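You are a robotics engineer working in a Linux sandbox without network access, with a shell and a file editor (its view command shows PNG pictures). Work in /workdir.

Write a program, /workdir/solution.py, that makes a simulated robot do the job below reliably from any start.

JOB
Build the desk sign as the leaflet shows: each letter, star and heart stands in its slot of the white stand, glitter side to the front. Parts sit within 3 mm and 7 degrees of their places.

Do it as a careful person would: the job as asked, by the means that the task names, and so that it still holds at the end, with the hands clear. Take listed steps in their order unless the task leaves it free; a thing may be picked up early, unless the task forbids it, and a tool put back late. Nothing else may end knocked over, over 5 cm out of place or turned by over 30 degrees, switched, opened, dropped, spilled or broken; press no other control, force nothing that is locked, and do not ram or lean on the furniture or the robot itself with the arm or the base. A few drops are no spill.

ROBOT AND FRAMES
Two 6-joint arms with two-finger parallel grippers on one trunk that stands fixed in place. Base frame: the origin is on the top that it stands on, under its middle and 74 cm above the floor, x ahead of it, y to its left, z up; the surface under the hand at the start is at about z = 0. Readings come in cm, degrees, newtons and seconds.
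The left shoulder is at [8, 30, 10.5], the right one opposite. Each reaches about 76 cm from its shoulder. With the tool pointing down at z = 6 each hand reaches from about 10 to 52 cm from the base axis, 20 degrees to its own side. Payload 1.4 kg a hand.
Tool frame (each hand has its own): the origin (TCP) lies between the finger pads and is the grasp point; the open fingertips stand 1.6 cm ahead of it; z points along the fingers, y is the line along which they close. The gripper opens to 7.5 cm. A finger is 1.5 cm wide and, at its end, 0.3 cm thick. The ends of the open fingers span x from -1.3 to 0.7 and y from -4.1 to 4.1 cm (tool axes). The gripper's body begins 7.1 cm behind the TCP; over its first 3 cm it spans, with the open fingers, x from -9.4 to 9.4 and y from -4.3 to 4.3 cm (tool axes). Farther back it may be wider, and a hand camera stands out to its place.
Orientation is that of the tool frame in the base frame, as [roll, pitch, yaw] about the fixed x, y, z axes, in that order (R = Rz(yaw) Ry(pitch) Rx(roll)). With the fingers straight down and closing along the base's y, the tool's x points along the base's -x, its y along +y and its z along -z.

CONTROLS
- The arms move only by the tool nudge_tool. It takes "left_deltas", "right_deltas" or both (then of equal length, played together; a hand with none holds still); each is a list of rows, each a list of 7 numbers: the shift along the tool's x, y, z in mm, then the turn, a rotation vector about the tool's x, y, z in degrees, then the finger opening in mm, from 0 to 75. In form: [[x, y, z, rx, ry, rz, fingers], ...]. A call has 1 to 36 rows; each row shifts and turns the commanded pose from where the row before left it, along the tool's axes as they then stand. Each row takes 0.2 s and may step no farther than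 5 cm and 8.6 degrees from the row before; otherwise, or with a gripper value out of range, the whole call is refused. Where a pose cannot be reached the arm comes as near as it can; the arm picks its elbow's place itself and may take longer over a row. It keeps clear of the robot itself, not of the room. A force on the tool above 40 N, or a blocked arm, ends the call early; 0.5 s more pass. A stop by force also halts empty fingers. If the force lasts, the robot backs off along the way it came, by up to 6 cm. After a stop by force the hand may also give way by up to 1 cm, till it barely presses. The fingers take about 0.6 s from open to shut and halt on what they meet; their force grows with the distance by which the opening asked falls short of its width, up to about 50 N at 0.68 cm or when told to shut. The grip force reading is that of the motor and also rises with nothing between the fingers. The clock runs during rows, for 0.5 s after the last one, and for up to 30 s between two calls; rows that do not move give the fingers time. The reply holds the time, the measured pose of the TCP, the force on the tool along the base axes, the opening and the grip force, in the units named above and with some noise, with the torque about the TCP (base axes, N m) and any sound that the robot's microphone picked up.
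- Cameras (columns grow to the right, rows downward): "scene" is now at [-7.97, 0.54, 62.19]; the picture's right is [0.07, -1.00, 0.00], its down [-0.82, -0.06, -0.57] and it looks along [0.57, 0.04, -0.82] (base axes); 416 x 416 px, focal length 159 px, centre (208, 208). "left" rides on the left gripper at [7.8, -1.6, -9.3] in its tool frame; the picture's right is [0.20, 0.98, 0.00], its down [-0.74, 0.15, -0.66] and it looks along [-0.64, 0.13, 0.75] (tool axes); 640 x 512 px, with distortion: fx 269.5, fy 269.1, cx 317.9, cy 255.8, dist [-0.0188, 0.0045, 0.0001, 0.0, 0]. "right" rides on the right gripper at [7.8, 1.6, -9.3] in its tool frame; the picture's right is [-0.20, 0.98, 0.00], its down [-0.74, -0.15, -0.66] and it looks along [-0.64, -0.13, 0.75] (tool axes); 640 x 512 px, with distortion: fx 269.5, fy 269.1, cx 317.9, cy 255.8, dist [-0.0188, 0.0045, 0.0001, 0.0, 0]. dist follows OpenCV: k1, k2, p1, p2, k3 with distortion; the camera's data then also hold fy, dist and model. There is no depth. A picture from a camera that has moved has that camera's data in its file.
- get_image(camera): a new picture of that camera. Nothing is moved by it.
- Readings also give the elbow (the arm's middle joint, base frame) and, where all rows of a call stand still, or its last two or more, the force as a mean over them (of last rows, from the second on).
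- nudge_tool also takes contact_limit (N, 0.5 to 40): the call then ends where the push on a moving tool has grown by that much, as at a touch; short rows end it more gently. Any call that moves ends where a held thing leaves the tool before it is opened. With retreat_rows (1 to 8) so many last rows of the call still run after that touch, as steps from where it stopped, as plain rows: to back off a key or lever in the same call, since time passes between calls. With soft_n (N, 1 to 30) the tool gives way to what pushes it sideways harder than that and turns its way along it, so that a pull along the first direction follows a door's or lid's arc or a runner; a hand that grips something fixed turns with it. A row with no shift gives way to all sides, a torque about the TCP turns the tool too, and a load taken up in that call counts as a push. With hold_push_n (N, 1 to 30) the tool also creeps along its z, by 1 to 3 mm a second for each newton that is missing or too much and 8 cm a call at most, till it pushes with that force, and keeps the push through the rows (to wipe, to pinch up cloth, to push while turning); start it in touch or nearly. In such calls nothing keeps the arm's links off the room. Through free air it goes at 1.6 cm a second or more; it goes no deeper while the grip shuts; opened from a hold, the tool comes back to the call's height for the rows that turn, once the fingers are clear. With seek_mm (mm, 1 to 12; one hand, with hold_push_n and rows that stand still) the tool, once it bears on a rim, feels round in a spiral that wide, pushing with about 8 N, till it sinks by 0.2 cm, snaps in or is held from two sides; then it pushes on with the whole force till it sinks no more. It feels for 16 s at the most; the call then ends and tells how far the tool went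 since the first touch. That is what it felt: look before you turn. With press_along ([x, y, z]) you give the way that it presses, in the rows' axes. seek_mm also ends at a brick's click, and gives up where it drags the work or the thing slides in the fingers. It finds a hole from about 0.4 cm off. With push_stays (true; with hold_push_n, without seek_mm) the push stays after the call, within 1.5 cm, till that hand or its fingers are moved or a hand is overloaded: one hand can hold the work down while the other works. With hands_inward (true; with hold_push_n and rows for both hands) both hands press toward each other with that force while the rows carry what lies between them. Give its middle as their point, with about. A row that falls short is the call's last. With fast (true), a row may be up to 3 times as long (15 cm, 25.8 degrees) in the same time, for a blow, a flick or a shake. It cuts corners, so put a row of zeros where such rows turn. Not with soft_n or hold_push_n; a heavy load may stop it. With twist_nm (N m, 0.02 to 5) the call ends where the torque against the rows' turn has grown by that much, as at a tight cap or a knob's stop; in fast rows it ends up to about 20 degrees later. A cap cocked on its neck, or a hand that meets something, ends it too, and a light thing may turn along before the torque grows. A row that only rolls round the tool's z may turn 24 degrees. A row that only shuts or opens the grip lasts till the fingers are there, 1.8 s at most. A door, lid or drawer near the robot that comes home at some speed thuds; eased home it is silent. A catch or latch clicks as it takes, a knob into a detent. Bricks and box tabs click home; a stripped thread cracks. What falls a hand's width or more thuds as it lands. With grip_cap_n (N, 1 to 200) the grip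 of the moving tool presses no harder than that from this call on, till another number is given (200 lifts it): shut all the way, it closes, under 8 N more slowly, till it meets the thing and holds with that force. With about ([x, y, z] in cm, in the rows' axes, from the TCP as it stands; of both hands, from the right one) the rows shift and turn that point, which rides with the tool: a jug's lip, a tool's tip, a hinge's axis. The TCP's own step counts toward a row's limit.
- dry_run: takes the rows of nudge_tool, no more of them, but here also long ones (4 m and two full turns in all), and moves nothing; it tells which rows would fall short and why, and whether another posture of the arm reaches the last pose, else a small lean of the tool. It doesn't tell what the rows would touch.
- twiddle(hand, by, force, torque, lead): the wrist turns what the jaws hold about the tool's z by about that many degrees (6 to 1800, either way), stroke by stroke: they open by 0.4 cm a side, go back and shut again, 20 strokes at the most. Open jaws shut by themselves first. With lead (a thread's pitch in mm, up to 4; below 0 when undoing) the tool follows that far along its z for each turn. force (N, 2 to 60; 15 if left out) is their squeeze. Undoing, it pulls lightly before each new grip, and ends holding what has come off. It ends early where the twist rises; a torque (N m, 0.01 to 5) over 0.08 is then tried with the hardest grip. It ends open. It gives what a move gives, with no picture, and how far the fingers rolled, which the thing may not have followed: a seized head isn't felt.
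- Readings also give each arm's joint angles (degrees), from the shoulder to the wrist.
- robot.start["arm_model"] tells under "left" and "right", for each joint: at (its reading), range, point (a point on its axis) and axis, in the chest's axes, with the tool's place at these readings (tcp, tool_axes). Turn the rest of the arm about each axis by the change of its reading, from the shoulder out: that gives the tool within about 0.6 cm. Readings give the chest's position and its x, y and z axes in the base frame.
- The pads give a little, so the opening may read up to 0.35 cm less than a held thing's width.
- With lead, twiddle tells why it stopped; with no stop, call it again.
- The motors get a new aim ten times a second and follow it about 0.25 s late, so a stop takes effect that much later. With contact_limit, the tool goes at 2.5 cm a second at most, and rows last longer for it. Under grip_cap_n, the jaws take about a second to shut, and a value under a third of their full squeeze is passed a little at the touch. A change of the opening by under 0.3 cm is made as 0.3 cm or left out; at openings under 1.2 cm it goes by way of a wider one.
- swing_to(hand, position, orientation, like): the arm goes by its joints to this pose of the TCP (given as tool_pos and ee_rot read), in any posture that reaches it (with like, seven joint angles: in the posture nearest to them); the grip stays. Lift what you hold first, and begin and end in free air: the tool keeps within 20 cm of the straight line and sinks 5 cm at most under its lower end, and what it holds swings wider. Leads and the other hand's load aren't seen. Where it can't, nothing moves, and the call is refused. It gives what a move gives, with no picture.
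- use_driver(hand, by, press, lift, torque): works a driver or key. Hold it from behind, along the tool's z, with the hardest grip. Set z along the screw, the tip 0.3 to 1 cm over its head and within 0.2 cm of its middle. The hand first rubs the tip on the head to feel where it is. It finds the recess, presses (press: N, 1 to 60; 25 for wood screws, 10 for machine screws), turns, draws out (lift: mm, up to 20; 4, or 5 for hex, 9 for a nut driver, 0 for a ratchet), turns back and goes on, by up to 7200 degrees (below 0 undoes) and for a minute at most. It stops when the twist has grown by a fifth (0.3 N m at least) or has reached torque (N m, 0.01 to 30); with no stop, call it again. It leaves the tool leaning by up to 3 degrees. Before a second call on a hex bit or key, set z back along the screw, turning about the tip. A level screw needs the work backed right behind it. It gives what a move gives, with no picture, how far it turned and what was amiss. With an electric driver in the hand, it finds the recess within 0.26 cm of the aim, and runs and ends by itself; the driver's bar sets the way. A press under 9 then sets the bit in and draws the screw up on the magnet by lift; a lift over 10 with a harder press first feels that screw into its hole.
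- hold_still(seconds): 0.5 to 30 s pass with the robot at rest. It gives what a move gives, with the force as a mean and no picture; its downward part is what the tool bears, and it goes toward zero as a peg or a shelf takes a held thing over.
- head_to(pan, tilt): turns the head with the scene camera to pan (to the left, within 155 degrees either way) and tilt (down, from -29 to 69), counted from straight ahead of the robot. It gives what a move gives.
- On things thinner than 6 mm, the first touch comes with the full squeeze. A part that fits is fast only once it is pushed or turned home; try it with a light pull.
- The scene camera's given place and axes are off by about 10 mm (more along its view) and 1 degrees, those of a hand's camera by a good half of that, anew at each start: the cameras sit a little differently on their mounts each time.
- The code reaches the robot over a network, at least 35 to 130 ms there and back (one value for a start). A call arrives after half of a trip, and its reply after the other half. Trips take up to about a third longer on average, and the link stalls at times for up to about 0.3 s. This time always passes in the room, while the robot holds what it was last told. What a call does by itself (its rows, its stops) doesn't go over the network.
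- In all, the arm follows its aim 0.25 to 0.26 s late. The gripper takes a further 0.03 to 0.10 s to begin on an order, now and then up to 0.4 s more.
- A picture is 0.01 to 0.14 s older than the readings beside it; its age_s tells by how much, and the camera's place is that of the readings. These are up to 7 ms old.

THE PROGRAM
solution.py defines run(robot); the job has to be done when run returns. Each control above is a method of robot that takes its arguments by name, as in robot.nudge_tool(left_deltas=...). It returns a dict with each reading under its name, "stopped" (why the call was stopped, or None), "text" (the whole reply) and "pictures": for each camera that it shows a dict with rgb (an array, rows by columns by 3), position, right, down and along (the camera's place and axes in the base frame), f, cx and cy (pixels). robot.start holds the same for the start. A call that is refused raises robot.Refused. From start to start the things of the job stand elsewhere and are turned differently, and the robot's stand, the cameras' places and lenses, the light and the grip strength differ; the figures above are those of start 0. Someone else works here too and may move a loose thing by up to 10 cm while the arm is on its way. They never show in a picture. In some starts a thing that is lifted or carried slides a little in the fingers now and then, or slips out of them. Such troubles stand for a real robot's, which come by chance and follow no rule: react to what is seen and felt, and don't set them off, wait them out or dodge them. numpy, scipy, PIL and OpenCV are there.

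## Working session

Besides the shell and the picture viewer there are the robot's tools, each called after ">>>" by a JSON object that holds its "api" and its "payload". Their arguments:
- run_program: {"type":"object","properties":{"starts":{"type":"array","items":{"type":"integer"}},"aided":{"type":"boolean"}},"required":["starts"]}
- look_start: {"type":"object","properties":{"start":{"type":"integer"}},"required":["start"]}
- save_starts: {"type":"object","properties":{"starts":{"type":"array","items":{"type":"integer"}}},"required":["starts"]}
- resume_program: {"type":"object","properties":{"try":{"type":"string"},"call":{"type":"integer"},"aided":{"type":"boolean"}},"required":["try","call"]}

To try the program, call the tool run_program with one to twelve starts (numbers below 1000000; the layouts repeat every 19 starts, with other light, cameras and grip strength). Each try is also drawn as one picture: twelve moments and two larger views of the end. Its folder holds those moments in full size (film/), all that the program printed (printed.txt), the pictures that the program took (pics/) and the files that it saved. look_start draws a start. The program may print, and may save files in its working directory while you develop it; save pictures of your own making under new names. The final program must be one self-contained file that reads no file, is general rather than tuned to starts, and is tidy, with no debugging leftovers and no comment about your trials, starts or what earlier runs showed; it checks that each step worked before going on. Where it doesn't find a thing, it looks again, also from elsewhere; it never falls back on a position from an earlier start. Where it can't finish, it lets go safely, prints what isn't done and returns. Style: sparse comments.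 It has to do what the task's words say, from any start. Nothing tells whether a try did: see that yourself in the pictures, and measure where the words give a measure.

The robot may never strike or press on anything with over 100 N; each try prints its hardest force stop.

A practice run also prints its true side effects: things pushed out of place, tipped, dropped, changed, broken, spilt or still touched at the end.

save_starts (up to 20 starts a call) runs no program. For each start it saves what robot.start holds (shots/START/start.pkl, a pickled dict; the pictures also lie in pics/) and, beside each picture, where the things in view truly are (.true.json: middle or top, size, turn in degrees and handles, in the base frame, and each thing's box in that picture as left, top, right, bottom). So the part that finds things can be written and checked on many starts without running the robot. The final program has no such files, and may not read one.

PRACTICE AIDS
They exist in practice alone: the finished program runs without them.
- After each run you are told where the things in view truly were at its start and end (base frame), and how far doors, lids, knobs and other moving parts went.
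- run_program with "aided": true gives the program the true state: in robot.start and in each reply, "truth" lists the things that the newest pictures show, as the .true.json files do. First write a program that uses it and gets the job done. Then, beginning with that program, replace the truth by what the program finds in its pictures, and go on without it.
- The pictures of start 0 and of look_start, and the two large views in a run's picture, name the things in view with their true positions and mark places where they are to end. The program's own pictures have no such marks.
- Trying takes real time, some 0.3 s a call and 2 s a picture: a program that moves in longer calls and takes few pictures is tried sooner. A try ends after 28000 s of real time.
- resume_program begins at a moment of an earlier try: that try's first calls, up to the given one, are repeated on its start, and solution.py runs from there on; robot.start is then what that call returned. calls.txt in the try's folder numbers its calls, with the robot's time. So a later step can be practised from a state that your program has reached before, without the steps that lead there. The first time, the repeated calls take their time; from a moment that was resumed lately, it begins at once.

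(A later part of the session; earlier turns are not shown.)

```bash
cd /workdir; cat src/c_vision.py
```

```text
# ---------------------------------------------------------------- pictures

TONES = np.array([[0.3, 1.2, 0], [0.5, -1.2, 1.2], [0.2, 0, -1.2]], np.float32)  # brightness, two hues
GLARE_SLANT, SHEEN_SLANT = 0.19, 0.3


def contrasts():
    """The step in tones across an edge between two labels; zero where it can't be relied on."""
    tones = COLOURS @ TONES
    tones[BACK:] = tones[SIDE] + (tones[BACK:] - tones[SIDE]) * (0, 0.7, 0.7)
    table = (tones[:, None] - tones[None]) / (15 + (tones[:, None, :1] + tones[None, :, :1]) / 2)
    table[GLARE, :SLOT] = table[:SLOT, GLARE] = table[SHEEN] = table[:, SHEEN] = table[SLOT:, SLOT:] = 0
    return table


CONTRAST = contrasts()


class View:
    """A picture, freed of distortion, with the pose of its camera."""

    def __init__(self, picture):
        rgb = np.asarray(picture["rgb"], np.float32)
        self.size = rgb.shape[1::-1]
        self.f = picture["f"]
        self.coarseness = 1 if "dist" in picture else np.repeat((15, 6), 3)
        self.centre = np.array([picture["cx"], picture["cy"]]) - 0.5
        if "dist" in picture:
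            K = np.array([[self.f, 0, self.centre[0]], [0, picture["fy"], self.centre[1]], [0, 0, 1]])
            square = K.copy()
            square[1, 1] = self.f
            maps = cv2.initUndistortRectifyMap(K, np.array(picture["dist"], float), None, square, self.size, cv2.CV_32FC1)
            rgb = np.clip(cv2.remap(rgb, *maps, cv2.INTER_CUBIC, borderMode=cv2.BORDER_REPLICATE), 0, 255)
        self.rgb = rgb
        self.tones = rgb @ TONES
        self.read = frame(picture["right"], picture["down"], picture["along"], picture["position"])
        self.T = self.read
        self.hues = self.tones[..., 1:] / (15 + self.tones[..., :1])
        self.blocked = np.zeros(rgb.shape[:2], np.uint8)

    def pixels(self, P):
        return P[..., :2] / np.maximum(P[..., 2:], 1e-3) * self.f + self.centre

    def inside(self, u, border=3):
        return ((u > border) & (u < np.array(self.size) - 1 - border)).all(-1)

    def free(self, u):
        return self.inside(u) & (pick(self.blocked, u) == 0)

    def draw(self, bodies):
        """Labels, inverse depths and body numbers of (solid, pose in the camera) pairs."""
        w, h = self.size
        labels, owner = np.zeros((h, w), np.uint8), np.full((h, w), -1, np.int8)
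        nearness = np.zeros((h, w), np.float32)
        xs, ys = (((np.arange(n) - c) / self.f).astype(np.float32) for n, c in zip(self.size, self.centre))
        for number, (solid, T) in enumerate(bodies):
            for loops, normal, label in solid.faces:
                n = T[:3, :3] @ normal
                offset = n @ apply(T, loops[0][0])
                if offset > -1e-3:
                    continue
                if solid.glossy:
                    slant = -offset / np.linalg.norm(apply(T, loops[0][0]))
                    label = GLARE if slant < GLARE_SLANT else SHEEN if slant < SHEEN_SLANT else label
                rims = [self.pixels(P) for P in (ahead(apply(T, loop)) for loop in loops) if len(P)]
                if not rims:
                    continue
                x0, y0 = np.maximum(np.floor(rims[0].min(0)), 0).astype(int)
                x1, y1 = np.minimum(np.ceil(rims[0].max(0)) + 1, self.size).astype(int)
                if x0 >= x1 or y0 >= y1:
                    continue
                mask = np.zeros((y1 - y0, x1 - x0), np.uint8)
                cv2.fillPoly(mask, [np.round((u - (x0, y0)) * 16).astype(np.int32) for u in rims], 1, shift=4)
                a, b, c = (n / offset).astype(np.float32)
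                near = np.minimum(a * xs[None, x0:x1] + (b * ys[y0:y1, None] + c),
                                  np.float32(1 / max(apply(T, loops[0])[:, 2].min(), 0.5)))
                won = (mask > 0) & (near > nearness[y0:y1, x0:x1])
                for target, value in ((nearness, near), (labels, label), (owner, number)):
                    np.copyto(target[y0:y1, x0:x1], value, where=won)
        return labels, nearness, owner

    def normals(self, P, D):
        t = unit(self.pixels(P + 0.01 * D) - self.pixels(P))
        return np.stack([-t[..., 1], t[..., 0]], -1)

    def edges(self, bodies, border=3):
        """For each body, its edge points that should show: point, direction and expected contrast."""
        labels, nearness, _ = self.draw(bodies)
        farthest = 1 / np.maximum(cv2.erode(nearness, np.ones((3, 3), np.uint8)), 1e-4)
        found = []
        for solid, T in bodies:
            E = solid.edges
            P, D = apply(T, E[:, 0]), E[:, 1] @ T[:3, :3].T
            less, more = np.sort([-np.sum(E[:, k] @ T[:3, :3].T * unit(P), 1) for k in (2, 3)], 0)
            shows = (more > SHEEN_SLANT) & (less < GLARE_SLANT) if solid.glossy else (more > 0) & (less * E[:, 4, 0] <= 0)
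            u, n = self.pixels(P), self.normals(P, D)
            sides = [pick(labels, u + s * n) for s in (1.6, -1.6, 2.8, -2.8)]
            contrast, wider = CONTRAST[sides[0], sides[1]], CONTRAST[sides[2], sides[3]]
            size = np.linalg.norm(contrast, axis=1)
            keep = (shows & (P[:, 2] > 1) & self.inside(u, border) & (P[:, 2] < pick(farthest, u) + 0.15)
                    & (size > 0.3) & (np.linalg.norm(wider - contrast, axis=1) < 0.4 * size) & (pick(self.blocked, u) == 0))
            found.append((E[keep, 0], E[keep, 1], contrast[keep]))
        return found

    def match(self, P, D, contrast, reach):
        """Looks across each edge point for the expected contrast: where it lies, and how clear it is."""
        u, n = self.pixels(P), self.normals(P, D)
        s = np.arange(-2 * reach - 3, 2 * reach + 4) / 2
        line = u[:, None] + s[:, None] * n[:, None]
        along = n[:, None, ::-1] * (1, -1)
        tones = sum(sample(self.tones, line + k * along) for k in (-1, 0, 1)) / 3
        change = (tones[:, 4:] - tones[:, :-4]) / (15 + tones[:, :, 0].mean(1))[:, None, None]
        size = np.linalg.norm(contrast, axis=1)
        gain = np.einsum("nsk,nk->ns", change, unit(contrast))
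        s = s[2:-2]
        peak = (gain[:, 1:-1] >= gain[:, 2:]) & (gain[:, 1:-1] > gain[:, :-2]) & self.free(line[:, 3:-3])
        peak &= gain[:, 1:-1] > 0.55 * np.linalg.norm(change[:, 1:-1], axis=2)
        merit = np.minimum(gain[:, 1:-1] / size[:, None], 0.8) * peak
        best = (merit * np.exp(-0.5 * (s[1:-1] / reach) ** 2)).argmax(1)
        rows = np.arange(len(u))
        a, b, c = (gain[rows, best + k] for k in range(3))
        shift = s[best + 1] + np.clip(0.25 * (a - c) / np.minimum(a - 2 * b + c, -1e-6), -0.25, 0.25)
        clear = np.clip((merit[rows, best] - 0.12) / 0.3, 0, 1) * np.minimum(size / 0.7, 1)
        return u + shift[:, None] * n, n, clear * self.free(u)

    def agreement(self, edges, poses, width):
        """How well the picture's contrast, taken that wide, bears out the edges at each of many poses."""
        P, D, contrast = edges
        P, D = np.einsum("hij,nj->hni", poses[:, :3, :3], P) + poses[:, None, :3, 3], np.einsum("hij,nj->hni", poses[:, :3, :3], D)
        u, n = self.pixels(P), self.normals(P, D)
        soft = cv2.GaussianBlur(self.tones, (0, 0), width / 2.5)
        a, b = sample(soft, u + width * n), sample(soft, u - width * n)
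        gain = np.sum((a - b) / (15 + (a[..., :1] + b[..., :1]) / 2) * contrast, -1) / np.sum(contrast ** 2, -1)
        seen = self.free(u + width * n) & self.free(u - width * n)
        return np.where(seen, np.clip(gain, -0.4, 0.8), 0.25).mean(1)


def ahead(P, near=0.5):
    """The piece of a polygon that lies before the camera."""
    if P[:, 2].min() > near:
        return P
    kept = []
    for a, b in zip(P, np.roll(P, -1, 0)):
        if a[2] > near:
            kept.append(a)
        if (a[2] > near) != (b[2] > near):
            kept.append(a + (b - a) * (near - a[2]) / (b[2] - a[2]))
    return np.array(kept)


def pick(image, u):
    x, y = (np.clip(u[..., k] + 0.5, 0, image.shape[1 - k] - 1).astype(int) for k in (0, 1))
    return image[y, x]


def sample(image, u):
    u = np.clip(u, -10, 5000).astype(np.float32)
    return cv2.remap(image, u[..., 0], u[..., 1], cv2.INTER_LINEAR, borderMode=cv2.BORDER_REPLICATE)


def steps(v):
    T = np.tile(np.eye(4), (len(v), 1, 1))
    T[:, :3, :3], T[:, :3, 3] = Rotation.from_rotvec(v[:, 3:]).as_matrix(), v[:, :3]
    return T


def search(view, edges, T, spread, widths, count=900):
    """A wide search for a body's pose in the camera; spread is the covariance of a step in its own frame."""
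    rng = np.random.default_rng(0)
    chosen = rng.permutation(len(edges[0]))[:260]
    edges = [e[chosen] for e in edges]
    stiffness = np.linalg.inv(spread + 1e-10 * np.eye(6))
    mean, cov = np.zeros(6), spread
    for width in widths:
        v = rng.multivariate_normal(mean, cov, count, method="eigh")
        v[0] = mean
        score = view.agreement(edges, T @ steps(v), width) - 0.003 * np.sum(v @ stiffness * v, 1)
        best = v[np.argsort(-score)[:count // 30]]
        mean, cov = best[:count // 90].mean(0), 1.5 * np.cov(best.T) + 0.002 * spread
    T = T @ step(mean)
    return T, view.agreement(edges, T[None], widths[-1])[0]


def block(view, pieces, margin):
    """Marks the pixels that convex pieces, given in the camera's frame, may cover."""
    mask = np.zeros_like(view.blocked)
    for P in pieces:
        front, back = P[P[:, 2] > 0.5], P[P[:, 2] <= 0.5]
        cuts = [a + (b - a) * (a[2] - 0.5) / (a[2] - b[2]) for a in front for b in back]
        if len(front):
            u = view.pixels(np.vstack([front, *cuts]))
            cv2.fillConvexPoly(mask, cv2.convexHull(np.round(u).astype(np.int32)), 1)
    view.blocked |= cv2.dilate(mask, cv2.getStructuringElement(cv2.MORPH_ELLIPSE, (2 * margin + 1,) * 2))


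def materials(view):
    """How much each pixel looks like the mat, the holders' wood and the stand's stone."""
    bright = (view.tones[..., 0] > 70) & (view.blocked == 0)
    mat = bright & (view.hues[..., 0] < min(-0.15, np.percentile(view.hues[bright, 0], 1) + 0.12))
    hues = view.hues - (np.median(view.hues[mat], 0) - (-0.32, 0.01) if mat.sum() > 200 else 0)
    distance = np.linalg.norm(hues[:, :, None] - np.float32([(-0.32, 0.01), (0.12, 0.19), (0, 0)]), axis=3)
    maps = ((distance == distance.min(2, keepdims=True)) & bright[..., None]).astype(np.float32)
    maps[view.blocked > 0] = 0.4
    return {MAT: maps[..., 0], WOOD: maps[..., 1], STONE: maps[..., 2]}


GROUND = np.stack(np.meshgrid(np.arange(-10, 90, 0.75), np.arange(-80, 90, 0.75), indexing="ij"), -1)


def from_above(view, image, z):
    P = apply(inv(view.T), np.dstack([GROUND, np.full(GROUND.shape[:2], z)]))
    u = view.pixels(P)
    return np.where(view.inside(u) & (P[..., 2] > 1), sample(image, u), 0.4).astype(np.float32)


def best_rectangle(inside, around, size, allowed):
    """The place and turn at which a rectangle best covers one map and is framed by another."""
    reach = int(np.hypot(*size) / 1.5) + 5
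    grid = np.stack(np.meshgrid(*[np.arange(-reach, reach + 1) * 0.75] * 2, indexing="ij"), -1)
    best = (-np.inf, None)
    for yaw in np.arange(-180, 0, 3) * DEG:
        out = (np.abs(grid @ turn((0, 0, yaw))[:2, :2]) - np.divide(size, 2)).max(2)
        core, ring = np.clip(0.5 - out, 0, 1), np.clip(1.5 - np.abs(out - 1.5), 0, 1)
        score = sum(cv2.filter2D(m, -1, np.float32(k / k.sum())) for m, k in ((inside, core), (around, ring)))
        at = np.unravel_index(np.where(allowed, score, -1).argmax(), score.shape)
        if score[at] > best[0]:
            best = score[at], planar(*GROUND[at], BOARD_TOP, yaw)
    return best[1]


def oddness(view, labels):
    """From 1, where something unforeseen shows, to -1 for bare background; 0 where that can't be told."""
    unclear = (view.blocked > 0) | (cv2.dilate(np.uint8(labels >= GLARE), np.ones((3, 3))) > 0)
    odd = np.full(labels.shape, np.inf, np.float32)
    for label in range(GLARE):
        own = (labels == label) & ~unclear
        if own.any():
            light = np.percentile(view.tones[own, 0], 20 if label in (WOOD_SIDE, STONE_SIDE) else 50)
            darker = np.maximum(1 - view.tones[..., 0] / (light + 1), 0)
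            tinted = np.linalg.norm(view.hues - np.median(view.hues[own], 0), axis=2)
            np.minimum(odd, np.hypot(darker / 0.5, tinted / 0.3), out=odd, where=cv2.dilate(np.uint8(own), np.ones((5, 5))) > 0)
    return np.where(unclear, 0, np.clip(4 * (odd - 1), -1, 1)).astype(np.float32)


class Cutout:
    """A picture's oddness on a coarse grid about a place."""

    CELL, SIZE = 0.3, 50

    def __init__(self, view, odd, nearness, place):
        self.view, self.back = view, inv(view.T)
        P = apply(self.back, place)
        self.scale = P[2] / self.CELL
        self.corner = P[:2] / P[2] * self.scale - self.SIZE / 2
        grid = np.stack(np.meshgrid(*[np.arange(self.SIZE) + 0.5] * 2), -1)
        u = (self.corner + grid) / self.scale * view.f + view.centre
        hidden = (nearness * (P[2] - 2.5) > 1) & (odd < 0)
        soft = cv2.GaussianBlur(np.where(hidden, 0.3 * odd, odd), (0, 0), 0.3 * view.f / self.scale)
        self.cells = (sample(soft, u) * view.inside(u)).ravel()

    def index(self, points, poses):
        T = np.float32(self.back @ poses)
        P = T[:, :3, :3] @ np.float32(points.T) + T[:, :3, 3:]
        x, y = (np.clip(P[:, k] / P[:, 2] * np.float32(self.scale) - np.float32(self.corner[k]), 0, self.SIZE - 1)
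                for k in (0, 1))
        return y.astype(int) * self.SIZE + x.astype(int)

    def covered(self, points, poses):
        """For each pose, the cells that the points cover."""
        shown = np.zeros((len(poses), self.SIZE ** 2), np.float32)
        shown[np.arange(len(poses))[:, None], self.index(points, poses)] = 1
        return shown


def trace(cutouts, points, poses, at, sigma, brood=30):
    """Breeds from many poses the one in which the points cover the most oddness; steps are taken in the frame at."""
    def score(T):
        return np.concatenate([sum(c.covered(points, some) @ c.cells for c in cutouts)
                               for some in np.array_split(T, len(T) // 200 + 1)])
    rng, scores = np.random.default_rng(0), score(poses)
    for kept, scale in zip((48, 40, 32, 24, 16, 12, 8, 6, 4, 4, 3, 3), np.geomspace(1, 0.12, 12)):
        v = rng.normal(size=(kept * brood, 6)) * sigma * scale
        v[::brood] = 0
        trials = np.repeat(poses[np.argsort(-scores)[:kept]], brood, 0) @ at @ steps(v) @ inv(at)
        table = score(trials).reshape(kept, brood)
        poses, scores = trials[np.arange(kept) * brood + table.argmax(1)], table.max(1)
    return poses[scores.argmax()]


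def purity(cutouts, points, T):
    """The mean oddness under the points, where it can be told."""
    under = np.concatenate([c.cells[c.covered(points, T[None])[0] > 0] for c in cutouts])
    return under.sum() / (np.abs(under).sum() + 5)
```

```bash
cd /workdir; cat src/d_filter.py src/e_hand.py
```

```text
# ---------------------------------------------------------------- uncertain poses

def spread(shift, angle):
    """Standard deviations of a pose, from cm and degrees, each one number or three."""
    return np.r_[np.ones(3) * shift, np.ones(3) * angle * DEG]


FLOOR = spread(0.015, 0.08)


class Link:
    """An uncertain pose on a parent link (None: the base frame)."""

    def __init__(self, model, parent, T, sigma):
        self.model, self.parent, self.T = model, parent, T
        self.index = model.add(self, sigma)

    def pose(self):
        return self.T if self.parent is None else self.parent.pose() @ self.T

    def moved(self, T, v):
        return T @ step(v)

    def twists(self):
        """The twist in the base frame that each of the model's unknowns gives this link."""
        J = np.zeros((6, len(self.model.cov))) if self.parent is None else self.parent.twists()
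        J[:, self.index] += adjoint(self.pose())
        return J

    def sigma(self):
        return np.sqrt(np.diag(self.model.cov)[self.index])

    def floor(self, view):
        """How exactly one picture can tell the pose at best."""
        return FLOOR * view.coarseness

    def doubt(self, sigma, at=np.eye(4)):
        A = adjoint(at) * sigma
        self.model.cov[self.index, self.index] += A @ A.T

    def place(self, parent, T, sigma):
        self.parent, self.T = parent, T
        self.model.cov[self.index] = self.model.cov[:, self.index] = 0
        self.doubt(sigma)

    def hand_to(self, parent):
        A = np.eye(len(self.model.cov))
        self.T, A[self.index] = self.model.between(parent, self)
        self.parent, self.model.cov = parent, A @ self.model.cov @ A.T

    def expect(self, T, sigma):
        """Takes in that the pose on the parent is about T."""
        model, H = self.model, np.diag(sigma ** -2)
        term = np.eye(len(model.cov))[self.index], H, H @ step_of(inv(self.T) @ T), FLOOR
        model.cov = model.solve(model.save(), np.zeros(len(model.cov)), [term])[1]


class Offsets(Link):
    def moved(self, T, v):
        return T + v


class Joints(Offsets):
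    """An arm whose true angles differ from the read ones by a steady part and by play."""

    STEADY = np.array([1.5, 0.8, 1.0, 2.5, 2.5, 2.2]) * DEG
    PLAY = np.array([0.17, 0.08, 0.12, 0.2, 0.25, 0.2]) * DEG

    def __init__(self, model, kinematics, read):
        foot = Link(model, None, pose(kinematics.base), spread((1.3, 0.5, 0.5), (0.4, 0.8, 0)))
        super().__init__(model, foot, np.zeros(6), self.PLAY)
        self.steady = Offsets(model, None, np.zeros(6), self.STEADY)
        self.kinematics, self.read = kinematics, read

    def offsets(self):
        return self.T + self.steady.T

    def mount(self):
        return self.parent.T @ pose(-self.kinematics.base)

    def pose(self):
        return self.mount() @ self.kinematics.forward(self.read + self.offsets())

    def twists(self):
        _, points, axes = self.kinematics.chain(self.read + self.offsets())
        J = self.parent.twists()
        J[:, self.index] = J[:, self.steady.index] = adjoint(self.mount()) @ np.vstack([np.cross(points, axes).T, axes.T])
        return J

    def fade(self, travel):
        keep = np.exp(-(travel + 0.1 * travel.max()) / (12 * DEG))
        self.T = self.T * keep
        self.model.cov[self.index] *= keep[:, None]
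        self.model.cov[:, self.index] *= keep
        self.doubt(self.PLAY * np.sqrt(1 - keep ** 2))


class Model:
    """A Kalman filter over all links, fed with the edges of their solids in pictures."""

    PIXEL = 0.6

    def __init__(self):
        self.links, self.cov = [], np.zeros((0, 0))

    def add(self, link, sigma):
        self.links.append(link)
        self.cov = np.pad(self.cov, (0, 6))
        self.cov[-6:, -6:] = np.diag(sigma ** 2)
        return slice(len(self.cov) - 6, len(self.cov))

    def save(self):
        return [link.T for link in self.links], self.cov.copy()

    def restore(self, saved, change=None):
        for link, T in zip(self.links, saved[0]):
            link.T = T if change is None else link.moved(T, change[link.index])
        self.cov = saved[1].copy()

    def between(self, camera, body):
        """A body's pose in the camera, and its steps in its own frame for each unknown."""
        T = body.pose()
        return inv(camera.pose()) @ T, adjoint(inv(T)) @ (body.twists() - camera.twists())

    def uncertainty(self, camera, body):
        J = self.between(camera, body)[1]
        return J @ self.cov @ J.T

    def solve(self, prior, change, terms):
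        """One Gauss-Newton step; each term is a body's Jacobian, information, pull and floor."""
        A, b = np.zeros_like(prior[1]), np.zeros(len(change))
        for J, H, g, floor in terms:
            ease = np.linalg.inv(np.eye(6) + H * floor ** 2)
            A += J.T @ ease @ H @ J
            b += J.T @ ease @ g
        cov = np.linalg.solve(np.eye(len(b)) + prior[1] @ A, prior[1])
        change = cov @ (b + A @ change)
        self.restore(prior, change)
        return change, (cov + cov.T) / 2

    def lock(self, view, camera, groups):
        """Searches in turn for each rigid group of edges that may lie far off. Gives a first guess for fit."""
        prior = self.save()
        change, cov, found = np.zeros(len(self.cov)), self.cov, []
        for body, edges in groups.items():
            T, J = self.between(camera, body)
            rows = slopes(view, T, edges[0], view.normals(apply(T, edges[0]), edges[1] @ T[:3, :3].T))
            doubt = J @ cov @ J.T
            blur = np.sqrt(np.mean(np.sum(rows @ doubt * rows, 1)))
            if blur < 2.2:
                continue
            widths = [w for w in (20, 14, 10, 7, 5, 3.5, 2.5, 2) if w < 1.3 * blur]
            best, score = search(view, edges, T, 1.5 * doubt, widths)
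            if score > 0.3:
                found.append((body, best, rows.T @ rows * 15 / len(rows)))
                for _ in range(3):
                    terms = []
                    for other, wanted, H in found:
                        T, J = self.between(camera, other)
                        terms.append((J, H, H @ step_of(inv(T) @ wanted), FLOOR))
                    change, cov = self.solve(prior, change, terms)
        self.restore(prior)
        return change

    def fit(self, view, camera, find_edges, change, reaches=(5, 3, 2)):
        """Takes in a picture. Gives for each body how many edge points were due and what share was found."""
        prior = self.save()
        self.restore(prior, change)
        for reach in reaches:
            edges = find_edges()
            matches = self.match(view, camera, edges, reach)
            for _ in range(3):
                terms = []
                for body, (u, n, clear) in matches.items():
                    T, J = self.between(camera, body)
                    miss = np.sum((u - view.pixels(apply(T, edges[body][0]))) * n, 1)
                    rows = slopes(view, T, edges[body][0], n)
                    weight = clear / (1 + (miss / (0.4 * reach)) ** 2) ** 2 / self.PIXEL ** 2
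                    terms.append((J, rows.T @ (rows * weight[:, None]), rows.T @ (weight * miss), body.floor(view)))
                change, cov = self.solve(prior, change, terms)
        self.cov = cov
        return self.support(view, camera, edges)

    def match(self, view, camera, edges, reach):
        found, back = {}, inv(camera.pose())
        for body, (P, D, contrast) in edges.items():
            T = back @ body.pose()
            found[body] = view.match(apply(T, P), D @ T[:3, :3].T, contrast, reach)
        return found

    def support(self, view, camera, edges):
        shares = {}
        for body, (P, D, contrast) in edges.items():
            T = inv(camera.pose()) @ body.pose()
            Q = apply(T, P)
            slack = np.clip(0.085 * view.f / Q[:, 2].mean(), 1.2, 2.2)
            u, n, clear = view.match(Q, D @ T[:3, :3].T, contrast, round(slack + 0.8))
            weight = view.free(view.pixels(Q)) * np.minimum(np.linalg.norm(contrast, axis=1), 1) ** 2
            hit = (np.abs(np.sum((u - view.pixels(Q)) * n, 1)) < slack) & (clear > 0.1)
            way = np.abs(D).argmax(1)
            ways = [w @ hit / w.sum() + 0.2 for w in (weight * (way == k) for k in range(3)) if w.sum() > 15]
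            shares[body] = Support(weight.sum(), min([weight @ hit / max(weight.sum(), 1e-6), *ways]))
        return shares


Support = collections.namedtuple("Support", "due share")


def slopes(view, T, P, n):
    """How far a body's points move along image directions n for each step of its pose."""
    Q = apply(T, P)
    g = np.c_[n, -np.sum(n * Q[:, :2], 1) / Q[:, 2]] * view.f / Q[:, 2:] @ T[:3, :3]
    return np.c_[g, np.cross(P, g)]


# ---------------------------------------------------------------- the arms

class Trouble(Exception):
    """A step did not work, and things have to be looked at anew."""


def read_pose(reply, hand):
    return pose(reply[hand + "_tool_pos"], Rotation.from_euler("xyz", reply[hand + "_ee_rot"], degrees=True).as_matrix())


class Hand:
    ROW = np.array([0.1, 0.1, 0.1, DEG, DEG, DEG])
    FRICTION = np.array([0.2, 0.3, 0.45, 0.5, 0.45, 0.33]) * DEG

    def __init__(self, robot, model, name):
        self.robot, self.name = robot, name
        self.part, self.unsure, self.inspected, self.lags = None, False, False, []
        self.kinematics, self.gripper = Kinematics(robot.start, name), Gripper(name)
        self.command = read_pose(robot.start, name)
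        self.opening = self.width = min(robot.start[name + "_width"], 7.5)
        self.mount = inv(self.command) @ View(robot.start["pictures"][name]).read
        self.joints = Joints(model, self.kinematics, self.commanded())
        self.tool = Link(model, self.joints, pose(), spread(0.15, 0.3))
        self.camera = Link(model, self.tool, self.mount, spread((0.45, 0.45, 0.7), 0.45))

    def commanded(self):
        return self.kinematics.solve(self.command)[0]

    def note(self, read):
        self.joints.read = self.kinematics.solve(read)[0]

    def solve(self, T):
        """The angles to read when the tool is truly at T, and how far they stay from their limits."""
        q, spare = self.kinematics.solve(inv(self.joints.mount()) @ T @ inv(self.tool.T))
        q = q - self.joints.offsets()
        return q, min(spare + 4 * DEG, self.kinematics.solve(self.kinematics.forward(q))[1])

    def forward(self, q):
        return self.joints.mount() @ self.kinematics.forward(q + self.joints.offsets()) @ self.tool.T

    def skeleton(self, q):
        """The tool's true pose, and spheres along the upper arm (4), the forearm and the wrist."""
        T, points, _ = self.kinematics.chain(q + self.joints.offsets())
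        mount = self.joints.mount()
        _, shoulder, elbow, knuckle, wrist, _ = apply(mount, points)
        S = np.vstack([np.c_[np.linspace(shoulder, elbow, 6)[2:], (4, 4, 4.5, 5.5)],
                       np.c_[np.linspace(elbow, knuckle, 6)[1:], (7, 5.5, 5, 4.5, 4.5)], np.r_[wrist, 4.2]])
        return mount @ T @ self.tool.T, S

    def pieces(self):
        """Convex pieces that hold the hand and the arm, in the base frame."""
        T, S = self.skeleton(self.joints.read)
        S = np.vstack([np.r_[self.kinematics.base - (0, 0, 6), 4.5], S])
        arm = [np.vstack([corners(s[:3], 0.8 * s[3]) for s in pair]) for pair in zip(S, S[1:])]
        return [apply(T, P) for P in self.gripper.pieces(max(self.width, 0))], [*arm, apply(T, self.gripper.boom())]

    def play(self, path, opening=None):
        """Runs through the postures, one a row. Tells why the motion was stopped, if it was."""
        self.opening = self.opening if opening is None else opening
        stopped = None
        path = [q for a, b in zip([self.commanded(), *path], path) for q in self.line(a, b, 4.5)]
        for first in range(0, len(path), 36):
            rows, chunk, command = [], path[first:first + 36], self.command
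            travel = np.abs(np.diff([self.commanded(), *chunk], axis=0)).sum(0)
            for q in chunk:
                row = np.round(step_of(inv(command) @ self.kinematics.forward(q)) / self.ROW, 1)
                command = command @ step(row * self.ROW)
                rows.append([*map(float, row), round(10.0 * self.opening, 1)])
            try:
                self.reply = self.robot.nudge_tool(**{self.name + "_deltas": rows})
            except self.robot.Refused as refusal:
                return str(refusal)
            self.command = command
            read, stopped = read_pose(self.reply, self.name), self.reply["stopped"]
            self.note(read)
            self.joints.fade(travel)
            self.width = self.reply[self.name + "_width"]
            if stopped:
                self.take_stock()
                break
        return stopped

    def take_stock(self):
        """After a stop the commanded pose is unknown, so it is set to where the hand stands."""
        at = {key: self.reply[f"{self.name}_{key}"] for key in ("tool_pos", "ee_rot", "joint angles")}
        self.command = read_pose(self.reply, self.name)
        with contextlib.suppress(self.robot.Refused):
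            self.reply = self.robot.swing_to(hand=self.name, position=at["tool_pos"], orientation=at["ee_rot"],
                                             like=at["joint angles"])
            self.note(read_pose(self.reply, self.name))

    def line(self, a, b, pace):
        """Postures from a to b with at most pace cm between them at the tool."""
        shift = step_of(inv(self.kinematics.forward(a)) @ self.kinematics.forward(b))
        angle = max(np.linalg.norm(shift[3:]), np.abs(b - a).max())
        rows = max(np.linalg.norm(shift[:3]) / pace, 15 * angle / pace, angle / (7.5 * DEG))
        return list(np.linspace(a, b, int(rows) + 2)[1:])

    def move(self, path, opening=None):
        stopped = self.play([*path, path[-1]], opening)
        if stopped:
            raise Trouble(f"the {self.name} hand was stopped: {stopped}")

    def hold(self, part, unsure):
        part.leave()
        self.part, self.unsure, self.inspected = part, unsure, False

    def set_fingers(self, opening):
        self.move([self.commanded()] * 3, opening)

    def shift(self, way, pace):
        """Moves the tool along a straight line."""
        shares = np.linspace(0, 1, int(np.linalg.norm(way) / pace) + 2)[1:]
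        self.move([self.kinematics.solve(pose(share * way) @ self.command)[0] for share in shares])

    def approach(self, q, height=1.2):
        """A way into a posture that is the same each time, so that friction and play are too."""
        T = self.kinematics.forward(q)
        high, low = (self.kinematics.solve(lifted(T, h))[0] for h in (height, height / 2))
        _, points, axes = self.kinematics.chain(q)
        swing, tilt = (np.cross(axes[k], T[:3, 3] - points[k]) for k in (0, 4))
        aside = np.array([1, 0, 0, 0, np.clip(-swing @ tilt / (tilt @ tilt), -1.8, 1.8), 1.5]) * DEG
        path = self.line(self.commanded(), high + aside, 0.6)
        path += [high + aside, *np.linspace(high + aside, low, 4)[1:], *np.linspace(low, q, 5)[1:]]
        return path, -self.FRICTION * np.clip((q - high - aside) / (0.5 * DEG), -1, 1)
```

```bash
cd /workdir; cat src/f_world.py
```

```text
# ---------------------------------------------------------------- the scene

SIGN = ("red star", "V", "O", "T", "E", "blue star", "U", "S", "A", "heart")  # in the order of STAND_SLOTS
STEPS = (("V", "O", "T", "E"), ("red star", "blue star"), ("U", "S", "A"), ("heart",))
ABOUT_FACE = planar(0, 0, 0, np.pi)
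ANY_PART = ((0, 0, 2.9), (2.25, THICKNESS / 2, 2.9))
PLAY_IN_SLOT = spread((0.06, 0.06, 0.01), (0.3, 0.3, 1.5))


class Thing(Link):
    """A body with boxes (centre, half size) to keep clear of."""

    def __init__(self, model, name, solid, boxes, slots=()):
        super().__init__(model, None, pose(), np.zeros(6))
        self.name, self.solid, self.boxes = name, solid, boxes
        self.found, self.astray, self.hint = False, False, pose()
        self.spots = [Spot(self, pose((x, y, z - SLOT_DEPTH))) for x, y, z in slots]

    def present(self):
        return self.found and getattr(self.parent, "found", True)


class Spot:
    """A slot; its pose is that of a part seated in it."""

    def __init__(self, thing, T):
        self.thing, self.T, self.part, self.unseen = thing, T, None, False

    def seat(self, flipped):
        return self.T @ ABOUT_FACE if flipped else self.T

    def pose(self, flipped=False):
        return self.thing.pose() @ self.seat(flipped)


class Part(Thing):
    def __init__(self, model, name):
        self.glitter = {"red star": RED, "heart": RED, "blue star": BLUE}.get(name, GOLD)
        solid, self.points = make_part(name, self.glitter), fill_part(name, 0.2)
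        low, high = solid.edges[:, 0].min(0), solid.edges[:, 0].max(0)
        super().__init__(model, name, solid, [((low + high) / 2, (high - low) / 2)])
        self.spot, self.flipped, self.middle = None, False, self.points.mean(0)

    def centre(self):
        return apply(self.pose(), self.middle)

    def held_flat(self):
        return abs(self.T[1, 1]) > 0.9

    def floor(self, view):
        """The glossy edges of a part tell little, and next to nothing to the hand that holds it by its faces."""
        edge_on = view.eye and view.eye.part is self and self.held_flat()
        return np.maximum(super().floor(view), spread(0.05, 0.8)) * (50 if edge_on else 1)

    def slip(self, shift, angle):
        """Allows for a slip in the fingers, along and about the tool's axes."""
        self.doubt(spread(shift, angle), inv(self.T) @ pose(PAD))

    def align(self):
        """A gripped part lies flat between the fingers."""
        normal = np.array([0, np.sign(self.T[1, 1]), 0])
        R = turn(np.cross(self.T[:3, 1], normal)) @ self.T[:3, :3]
        self.expect(pose(self.T[:3, 3] * (1, 0, 1), R), spread((10, 0.04, 10), (0.5, 100, 0.4)))

    def lose(self):
        self.leave()
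        self.found = False
        self.place(None, self.pose(), np.zeros(6))

    def enter(self, spot, flipped, sigma=PLAY_IN_SLOT):
        self.leave()
        self.spot, spot.part, self.flipped, self.found = spot, self, flipped, True
        self.place(spot.thing, spot.seat(flipped), sigma)

    def leave(self):
        if self.spot:
            self.spot.part = None
        self.spot = None


def missing(support, due=12):
    return support.due > due and support.share < 0.4


def borne_out(support, least):
    return support.due > 12 and support.share > least


class World:
    def __init__(self, robot):
        self.robot, self.model = robot, Model()
        model = self.model
        self.hands = [Hand(robot, model, name) for name in HANDS]
        self.head = Link(model, None, pose(), np.zeros(6))
        self.head_camera = Link(model, self.head, pose(), spread((0.8, 0.8, 1.3), 0.8))
        w, d, h = np.array(STAND_SIZE) / 2
        beyond = [((0, 38, 10), (25, 19.5, 18)), ((0, 60, 50), (100, 20, 60)), ((81, 0, 50), (20, 100, 60))]
        self.board = Thing(model, "board", make_board(), [((0, 0, -1), (*np.divide(BOARD_SIZE, 2), 1)), *beyond])
        self.stand = Thing(model, "stand", make_stand(), [((0, d / 2, h), (w, d / 2, h)),
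                                                          ((0, -d / 2, STEP_TOP / 2), (w, d / 2, STEP_TOP / 2))], STAND_SLOTS)
        half = np.array(HOLDER_SIZE) / 2
        self.holders = [Thing(model, "holder", make_holder(), [(half * (0, 0, 1), half)], HOLDER_SLOTS) for _ in range(2)]
        self.parts = {name: Part(model, name) for name in SIGN}
        self.carriers = [self.stand, *self.holders]
        self.things = [*self.carriers, self.board, *self.parts.values()]
        self.spots = [spot for thing in self.things for spot in thing.spots]
        for spot in self.spots:
            spot.unseen = spot.thing is not self.stand
        self.fixtures = [corners(h.kinematics.base * (1, 1, 0), (4, 10.3, 0.4)) for h in self.hands]
        self.fixtures.append(np.vstack([corners((0, 0, 2), (5.3, 5.3, 2)), corners((-16, 0, 58), (4, 4, 0))]))
        for hand in self.hands:
            self.calibrate(hand, View(robot.start["pictures"][hand.name]))

    def calibrate(self, hand, view):
        """Finds how the camera sits on its hand from the open fingers."""
        edges = {hand.tool: hand.gripper.outline(hand.width)}
        saved = self.model.save()
        guess = self.model.lock(view, hand.camera, edges)
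        if self.model.fit(view, hand.camera, lambda: edges, guess)[hand.tool].share > 0.7:
            return True
        self.model.restore(saved)
        return False

    def picture(self, eye):
        """A new picture from a hand, or from the head if eye is None."""
        name = eye.name if eye else "scene"
        view = View(self.robot.get_image(camera=name)["pictures"][name])
        if eye:
            eye.note(view.read @ inv(eye.mount))
        else:
            self.head.T = view.read
        view.eye, view.camera = eye, eye.camera if eye else self.head_camera
        return view

    def mask(self, view, unseen=True):
        view.T, view.blocked = view.camera.pose(), np.zeros_like(view.blocked)
        back = inv(view.T)
        for hand in self.hands:
            fingers, arm = hand.pieces()
            block(view, [apply(back, P) for P in (fingers if hand is view.eye else fingers + arm)], 3)
        block(view, [apply(back @ spot.pose(), corners((0, 0, 3.5), (2.1, 0.7, 2.3)))
                     for spot in self.spots if spot.unseen and spot.thing.found and unseen], 1)

    def edges(self, view, skipped=(), border=3):
        self.mask(view)
        things, back = [thing for thing in self.things if thing.present()], inv(view.T)
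        found = view.edges([(thing.solid, back @ thing.pose()) for thing in things], border)
        return {thing: e for thing, e in zip(things, found) if len(e[0]) > 2 and thing not in skipped}

    def groups(self, edges):
        """Joins the edges of seated parts to those of the thing that they stand in; the richest come first."""
        groups = {}
        for thing, (P, D, contrast) in edges.items():
            head, T = (thing.parent, thing.T) if getattr(thing, "spot", None) else (thing, pose())
            groups.setdefault(head, []).append((apply(T, P), D @ T[:3, :3].T, contrast))
        groups = {head: [np.vstack(e) for e in zip(*members)] for head, members in groups.items()}
        return dict(sorted(((h, e) for h, e in groups.items() if len(e[0]) > 15), key=lambda g: -len(g[1][0])))

    def take_in(self, view):
        """Brings the model up to date with a picture. Things that aren't where they were due are left out."""
        model, saved, skipped = self.model, self.model.save(), {}
        guess = model.lock(view, view.camera, self.groups(self.edges(view, border=-10)))
        for _ in range(3):
            model.restore(saved)
            supports = model.fit(view, view.camera, lambda: self.edges(view, skipped), guess)
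            gone = {thing: support for thing, support in supports.items() if missing(support)}
            if not gone:
                break
            skipped.update(gone)
        else:
            model.restore(saved)
        view.T = view.camera.pose()
        view.supports = collections.defaultdict(lambda: Support(0, 0), {**supports, **skipped})
        return view

    def see(self, eye, carrier=None):
        """Takes in a new picture, and notes carriers that have left their places; the given one is needed now."""
        view = self.take_in(self.picture(eye))
        for thing in self.carriers:
            thing.astray |= missing(view.supports[thing], 20 if thing is carrier else 60)
        if carrier and carrier.astray:
            raise Trouble(f"the {carrier.name} isn't where it was")
        return view

    def guess(self, view, thing):
        """Where the colours of a picture best suit the board, the stand or a holder."""
        self.mask(view)
        maps = materials(view)

        def beyond(other, size):
            P = apply(inv(other.pose()), np.dstack([GROUND, GROUND[..., 0] * 0]))
            return (np.abs(P[..., :2]) - np.divide(size, 2)).max(2)
        if thing is self.board:
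            mat = from_above(view, maps[MAT], BOARD_TOP)
            return best_rectangle(3 * mat, 1 - mat, BOARD_SIZE, True)
        allowed = beyond(self.board, BOARD_SIZE) < 3
        for other in self.carriers:
            if other.found and not other.astray and other is not thing:
                allowed &= beyond(other, STAND_SIZE[:2] if other is self.stand else HOLDER_SIZE[:2]) > 3
        if any(spot.part for spot in thing.spots):
            allowed &= beyond(thing, (0, 0)) < 18
        if thing is self.stand:
            stone = from_above(view, maps[STONE], 4.5)
            return best_rectangle(stone, 1 - stone, (33, 11.5), allowed)
        return best_rectangle(from_above(view, maps[WOOD], 2), from_above(view, maps[MAT], 2), (20, 14), allowed)

    def find(self, view, thing, least):
        """Looks for a thing where it is due, then all over the picture, till that share of its edges is found."""
        model, saved, trials = self.model, self.model.save(), []
        if not (thing.found and borne_out(self.take_in(view).supports[thing], least)):
            model.restore(saved)
            was_found, thing.found = thing.found, False
            T = self.guess(self.take_in(view), thing)
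            thing.found = True
            sigma = spread((1.5, 1.5, 0.1), (0.7, 0.7, 4)) if thing is self.stand else spread((1.5, 1.5, 0), (0, 0, 3))
            for turned in [T] if thing is self.board else [T, T @ ABOUT_FACE]:
                model.restore(saved)
                thing.place(None, turned, sigma)
                support = self.take_in(view).supports[thing]
                trials.append((support.share + self.darkness(view, thing), support, model.save()))
            _, support, best = max(trials, key=lambda trial: trial[0])
            if not borne_out(support, least):
                model.restore(saved)
                thing.found, thing.astray, thing.hint = was_found, True, T
                return False
            model.restore(best)
        thing.astray, thing.hint = False, thing.pose()
        return True

    def darkness(self, view, thing):
        """Slots look dark, whether filled or not."""
        if not thing.spots:
            return 0
        P = np.vstack([apply(spot.pose(), [(x, 0, SLOT_DEPTH) for x in (-0.6, 0, 0.6)]) for spot in thing.spots])
        P = apply(inv(view.T), P)
        u = view.pixels(P)
        seen = pick(view.draw([(thing.solid, inv(view.T) @ thing.pose())])[1], u) * (P[:, 2] - 0.8) < 1
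        return 1 - pick(view.tones[..., 0], u[seen]).mean() / 150 if seen.any() else 0

    def misfits(self, view, spot, parts):
        """How badly each part, facing either way, would explain the picture at a slot: one table, or none if hidden."""
        self.mask(view, unseen=False)
        back, costs = inv(view.T), np.zeros((len(parts), 2))
        u = view.pixels(apply(back @ spot.pose(), corners((0, 0, 3.6), (2.4, 0.8, 2.4))))
        if not view.inside(u).all():
            return []
        zone = cv2.fillConvexPoly(np.zeros_like(view.blocked), cv2.convexHull(np.int32(u)), 1)
        if view.blocked[zone > 0].mean() > 0.2:
            return []
        rows, columns = np.nonzero(zone & (view.blocked == 0))
        light = np.percentile(view.tones[rows, columns, 0], 90)
        dark = np.clip(1.5 - 2 * view.tones[..., 0] / light, 0, 1)
        usual = COLOURS @ TONES
        usual = usual[:, 1:] / (15 + usual[:, :1])
        odd = np.minimum(np.linalg.norm(view.hues[:, :, None] - usual[SIDE:].astype(np.float32), axis=3) / 0.5, 1)
        table = np.dstack([dark] * SIDE + [1 - dark[..., None] * (1 - 0.8 * odd)])
        table[..., SIDE] *= 0.6
        for (k, part), flipped in itertools.product(enumerate(parts), (0, 1)):
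            labels = view.draw([(part.solid, back @ spot.pose(flipped))])[0][rows, columns]
            costs[k, flipped] = min(table[rows + i, columns + j, labels].mean() for i in (-1, 0, 1) for j in (-1, 0, 1))
        return [costs]

    def unforeseen(self, view, part):
        """A picture's oddness if the part is left out, and the inverse depth of what is known."""
        self.mask(view)
        back = inv(view.T)
        block(view, [apply(back, P) for P in self.fixtures], 2)
        labels, nearness, _ = view.draw([(thing.solid, back @ thing.pose())
                                         for thing in self.things if thing.present() and thing is not part])
        return oddness(view, labels), nearness

    def cutout(self, view, part, place):
        return Cutout(view, *self.unforeseen(view, part), place)

    def strays(self, view, part):
        """Places where a picture shows something of about the size of a part that isn't accounted for."""
        odd, nearness = self.unforeseen(view, part)
        count, owner, sizes, middles = cv2.connectedComponentsWithStats(np.uint8((odd > 0.2) & (nearness > 0)))
        places = []
        for k in range(1, count):
            if sizes[k, cv2.CC_STAT_AREA] > 5:
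                depth = 1 / np.median(nearness[owner == k]) - 1
                place = apply(view.T, np.r_[(middles[k] - view.centre) / view.f, 1] * depth)
                if (1.5 < sizes[k, cv2.CC_STAT_AREA] * (depth / view.f) ** 2 < 50 and place[0] > -2 and abs(place[1]) < 58
                        and apply(inv(self.board.pose()), place)[1] < BOARD_SIZE[1] / 2 + 2):
                    places.append(place)
        return places

    def make_out(self, part, cutouts, place):
        """How a loose part lies near a place that several pictures show."""
        grid = place + np.array(list(itertools.product(np.arange(-4, 4.1, 0.4), repeat=3)))
        votes = np.array([c.cells[c.index(grid, pose()[None])[0]] for c in cutouts])
        solid = (votes.min(0) > -0.3) & (votes.sum(0) > 1) & (grid[:, 2] > 0)
        poses = steps(np.c_[np.tile(grid[solid].mean(0) if solid.any() else place, (2500, 1)),
                            Rotation.random(2500, random_state=0).as_rotvec()])
        T = trace(cutouts, part.points, poses @ pose(-part.middle), pose(part.middle), spread(0.35, 10))
        if part.name not in ("E", "S") and sum(self.facing(c.view, part, T) for c in cutouts) < 0:
            T = T @ ABOUT_FACE
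        return T

    def facing(self, view, part, T):
        """The pixels that speak for the glitter being on the side where pose T has it, less those against."""
        labels = view.draw([(part.solid, inv(view.T) @ T)])[0]
        tint = view.hues @ np.float32(unit((COLOURS @ TONES)[part.glitter, 1:]))
        votes = np.clip((tint - 0.36) / 0.12, -1, 1) * (view.blocked == 0) * (view.tones[..., 0] < 150)
        return votes[labels == part.glitter].sum() - votes[labels == BACK].sum()

    def adopt(self, view, part, T, sigma, at, least):
        """Takes on a new pose for a part, if that share of its edges then shows in the picture."""
        saved, was_found = self.model.save(), part.found
        part.T, part.found = T, True
        part.doubt(sigma, at)
        if borne_out(self.take_in(view).supports[part], least):
            return True
        self.model.restore(saved)
        part.found = was_found
        return False

    def readmit(self, view, part, T, least):
        """Takes a lost part back in at about T: in a slot if it has fallen into one, else loose."""
        for spot, flipped in itertools.product(self.spots, (0, 1)):
            if not spot.part and is_near(spot.pose(flipped), T, 1.3, 25):
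                saved = self.model.save()
                part.enter(spot, flipped)
                if borne_out(self.take_in(view).supports[part], 0.75):
                    return True
                part.lose()
                self.model.restore(saved)
        return self.adopt(view, part, T, spread(0.2, 3), pose(part.middle), least)

    def refit(self, view, part, cutouts):
        """Finds how far a held part has slipped in the fingers."""
        free = spread((1, 0, 1), (0, 20, 0)) if part.held_flat() else spread((1, 0.3, 1), (8, 20, 8))
        at, tool = inv(part.T) @ pose(PAD), part.parent.pose()
        slips = steps(np.random.default_rng(0).normal(size=(1500, 6)) * free * np.linspace(0, 1.2, 1500)[:, None])
        T = inv(tool) @ trace(cutouts, part.points, part.pose() @ at @ slips @ inv(at), at, 0.3 * free)
        return (purity(cutouts, part.points, tool @ T) > 0.4
                and self.adopt(view, part, T, 0.2 * free, inv(T) @ pose(PAD), 0.65))
```

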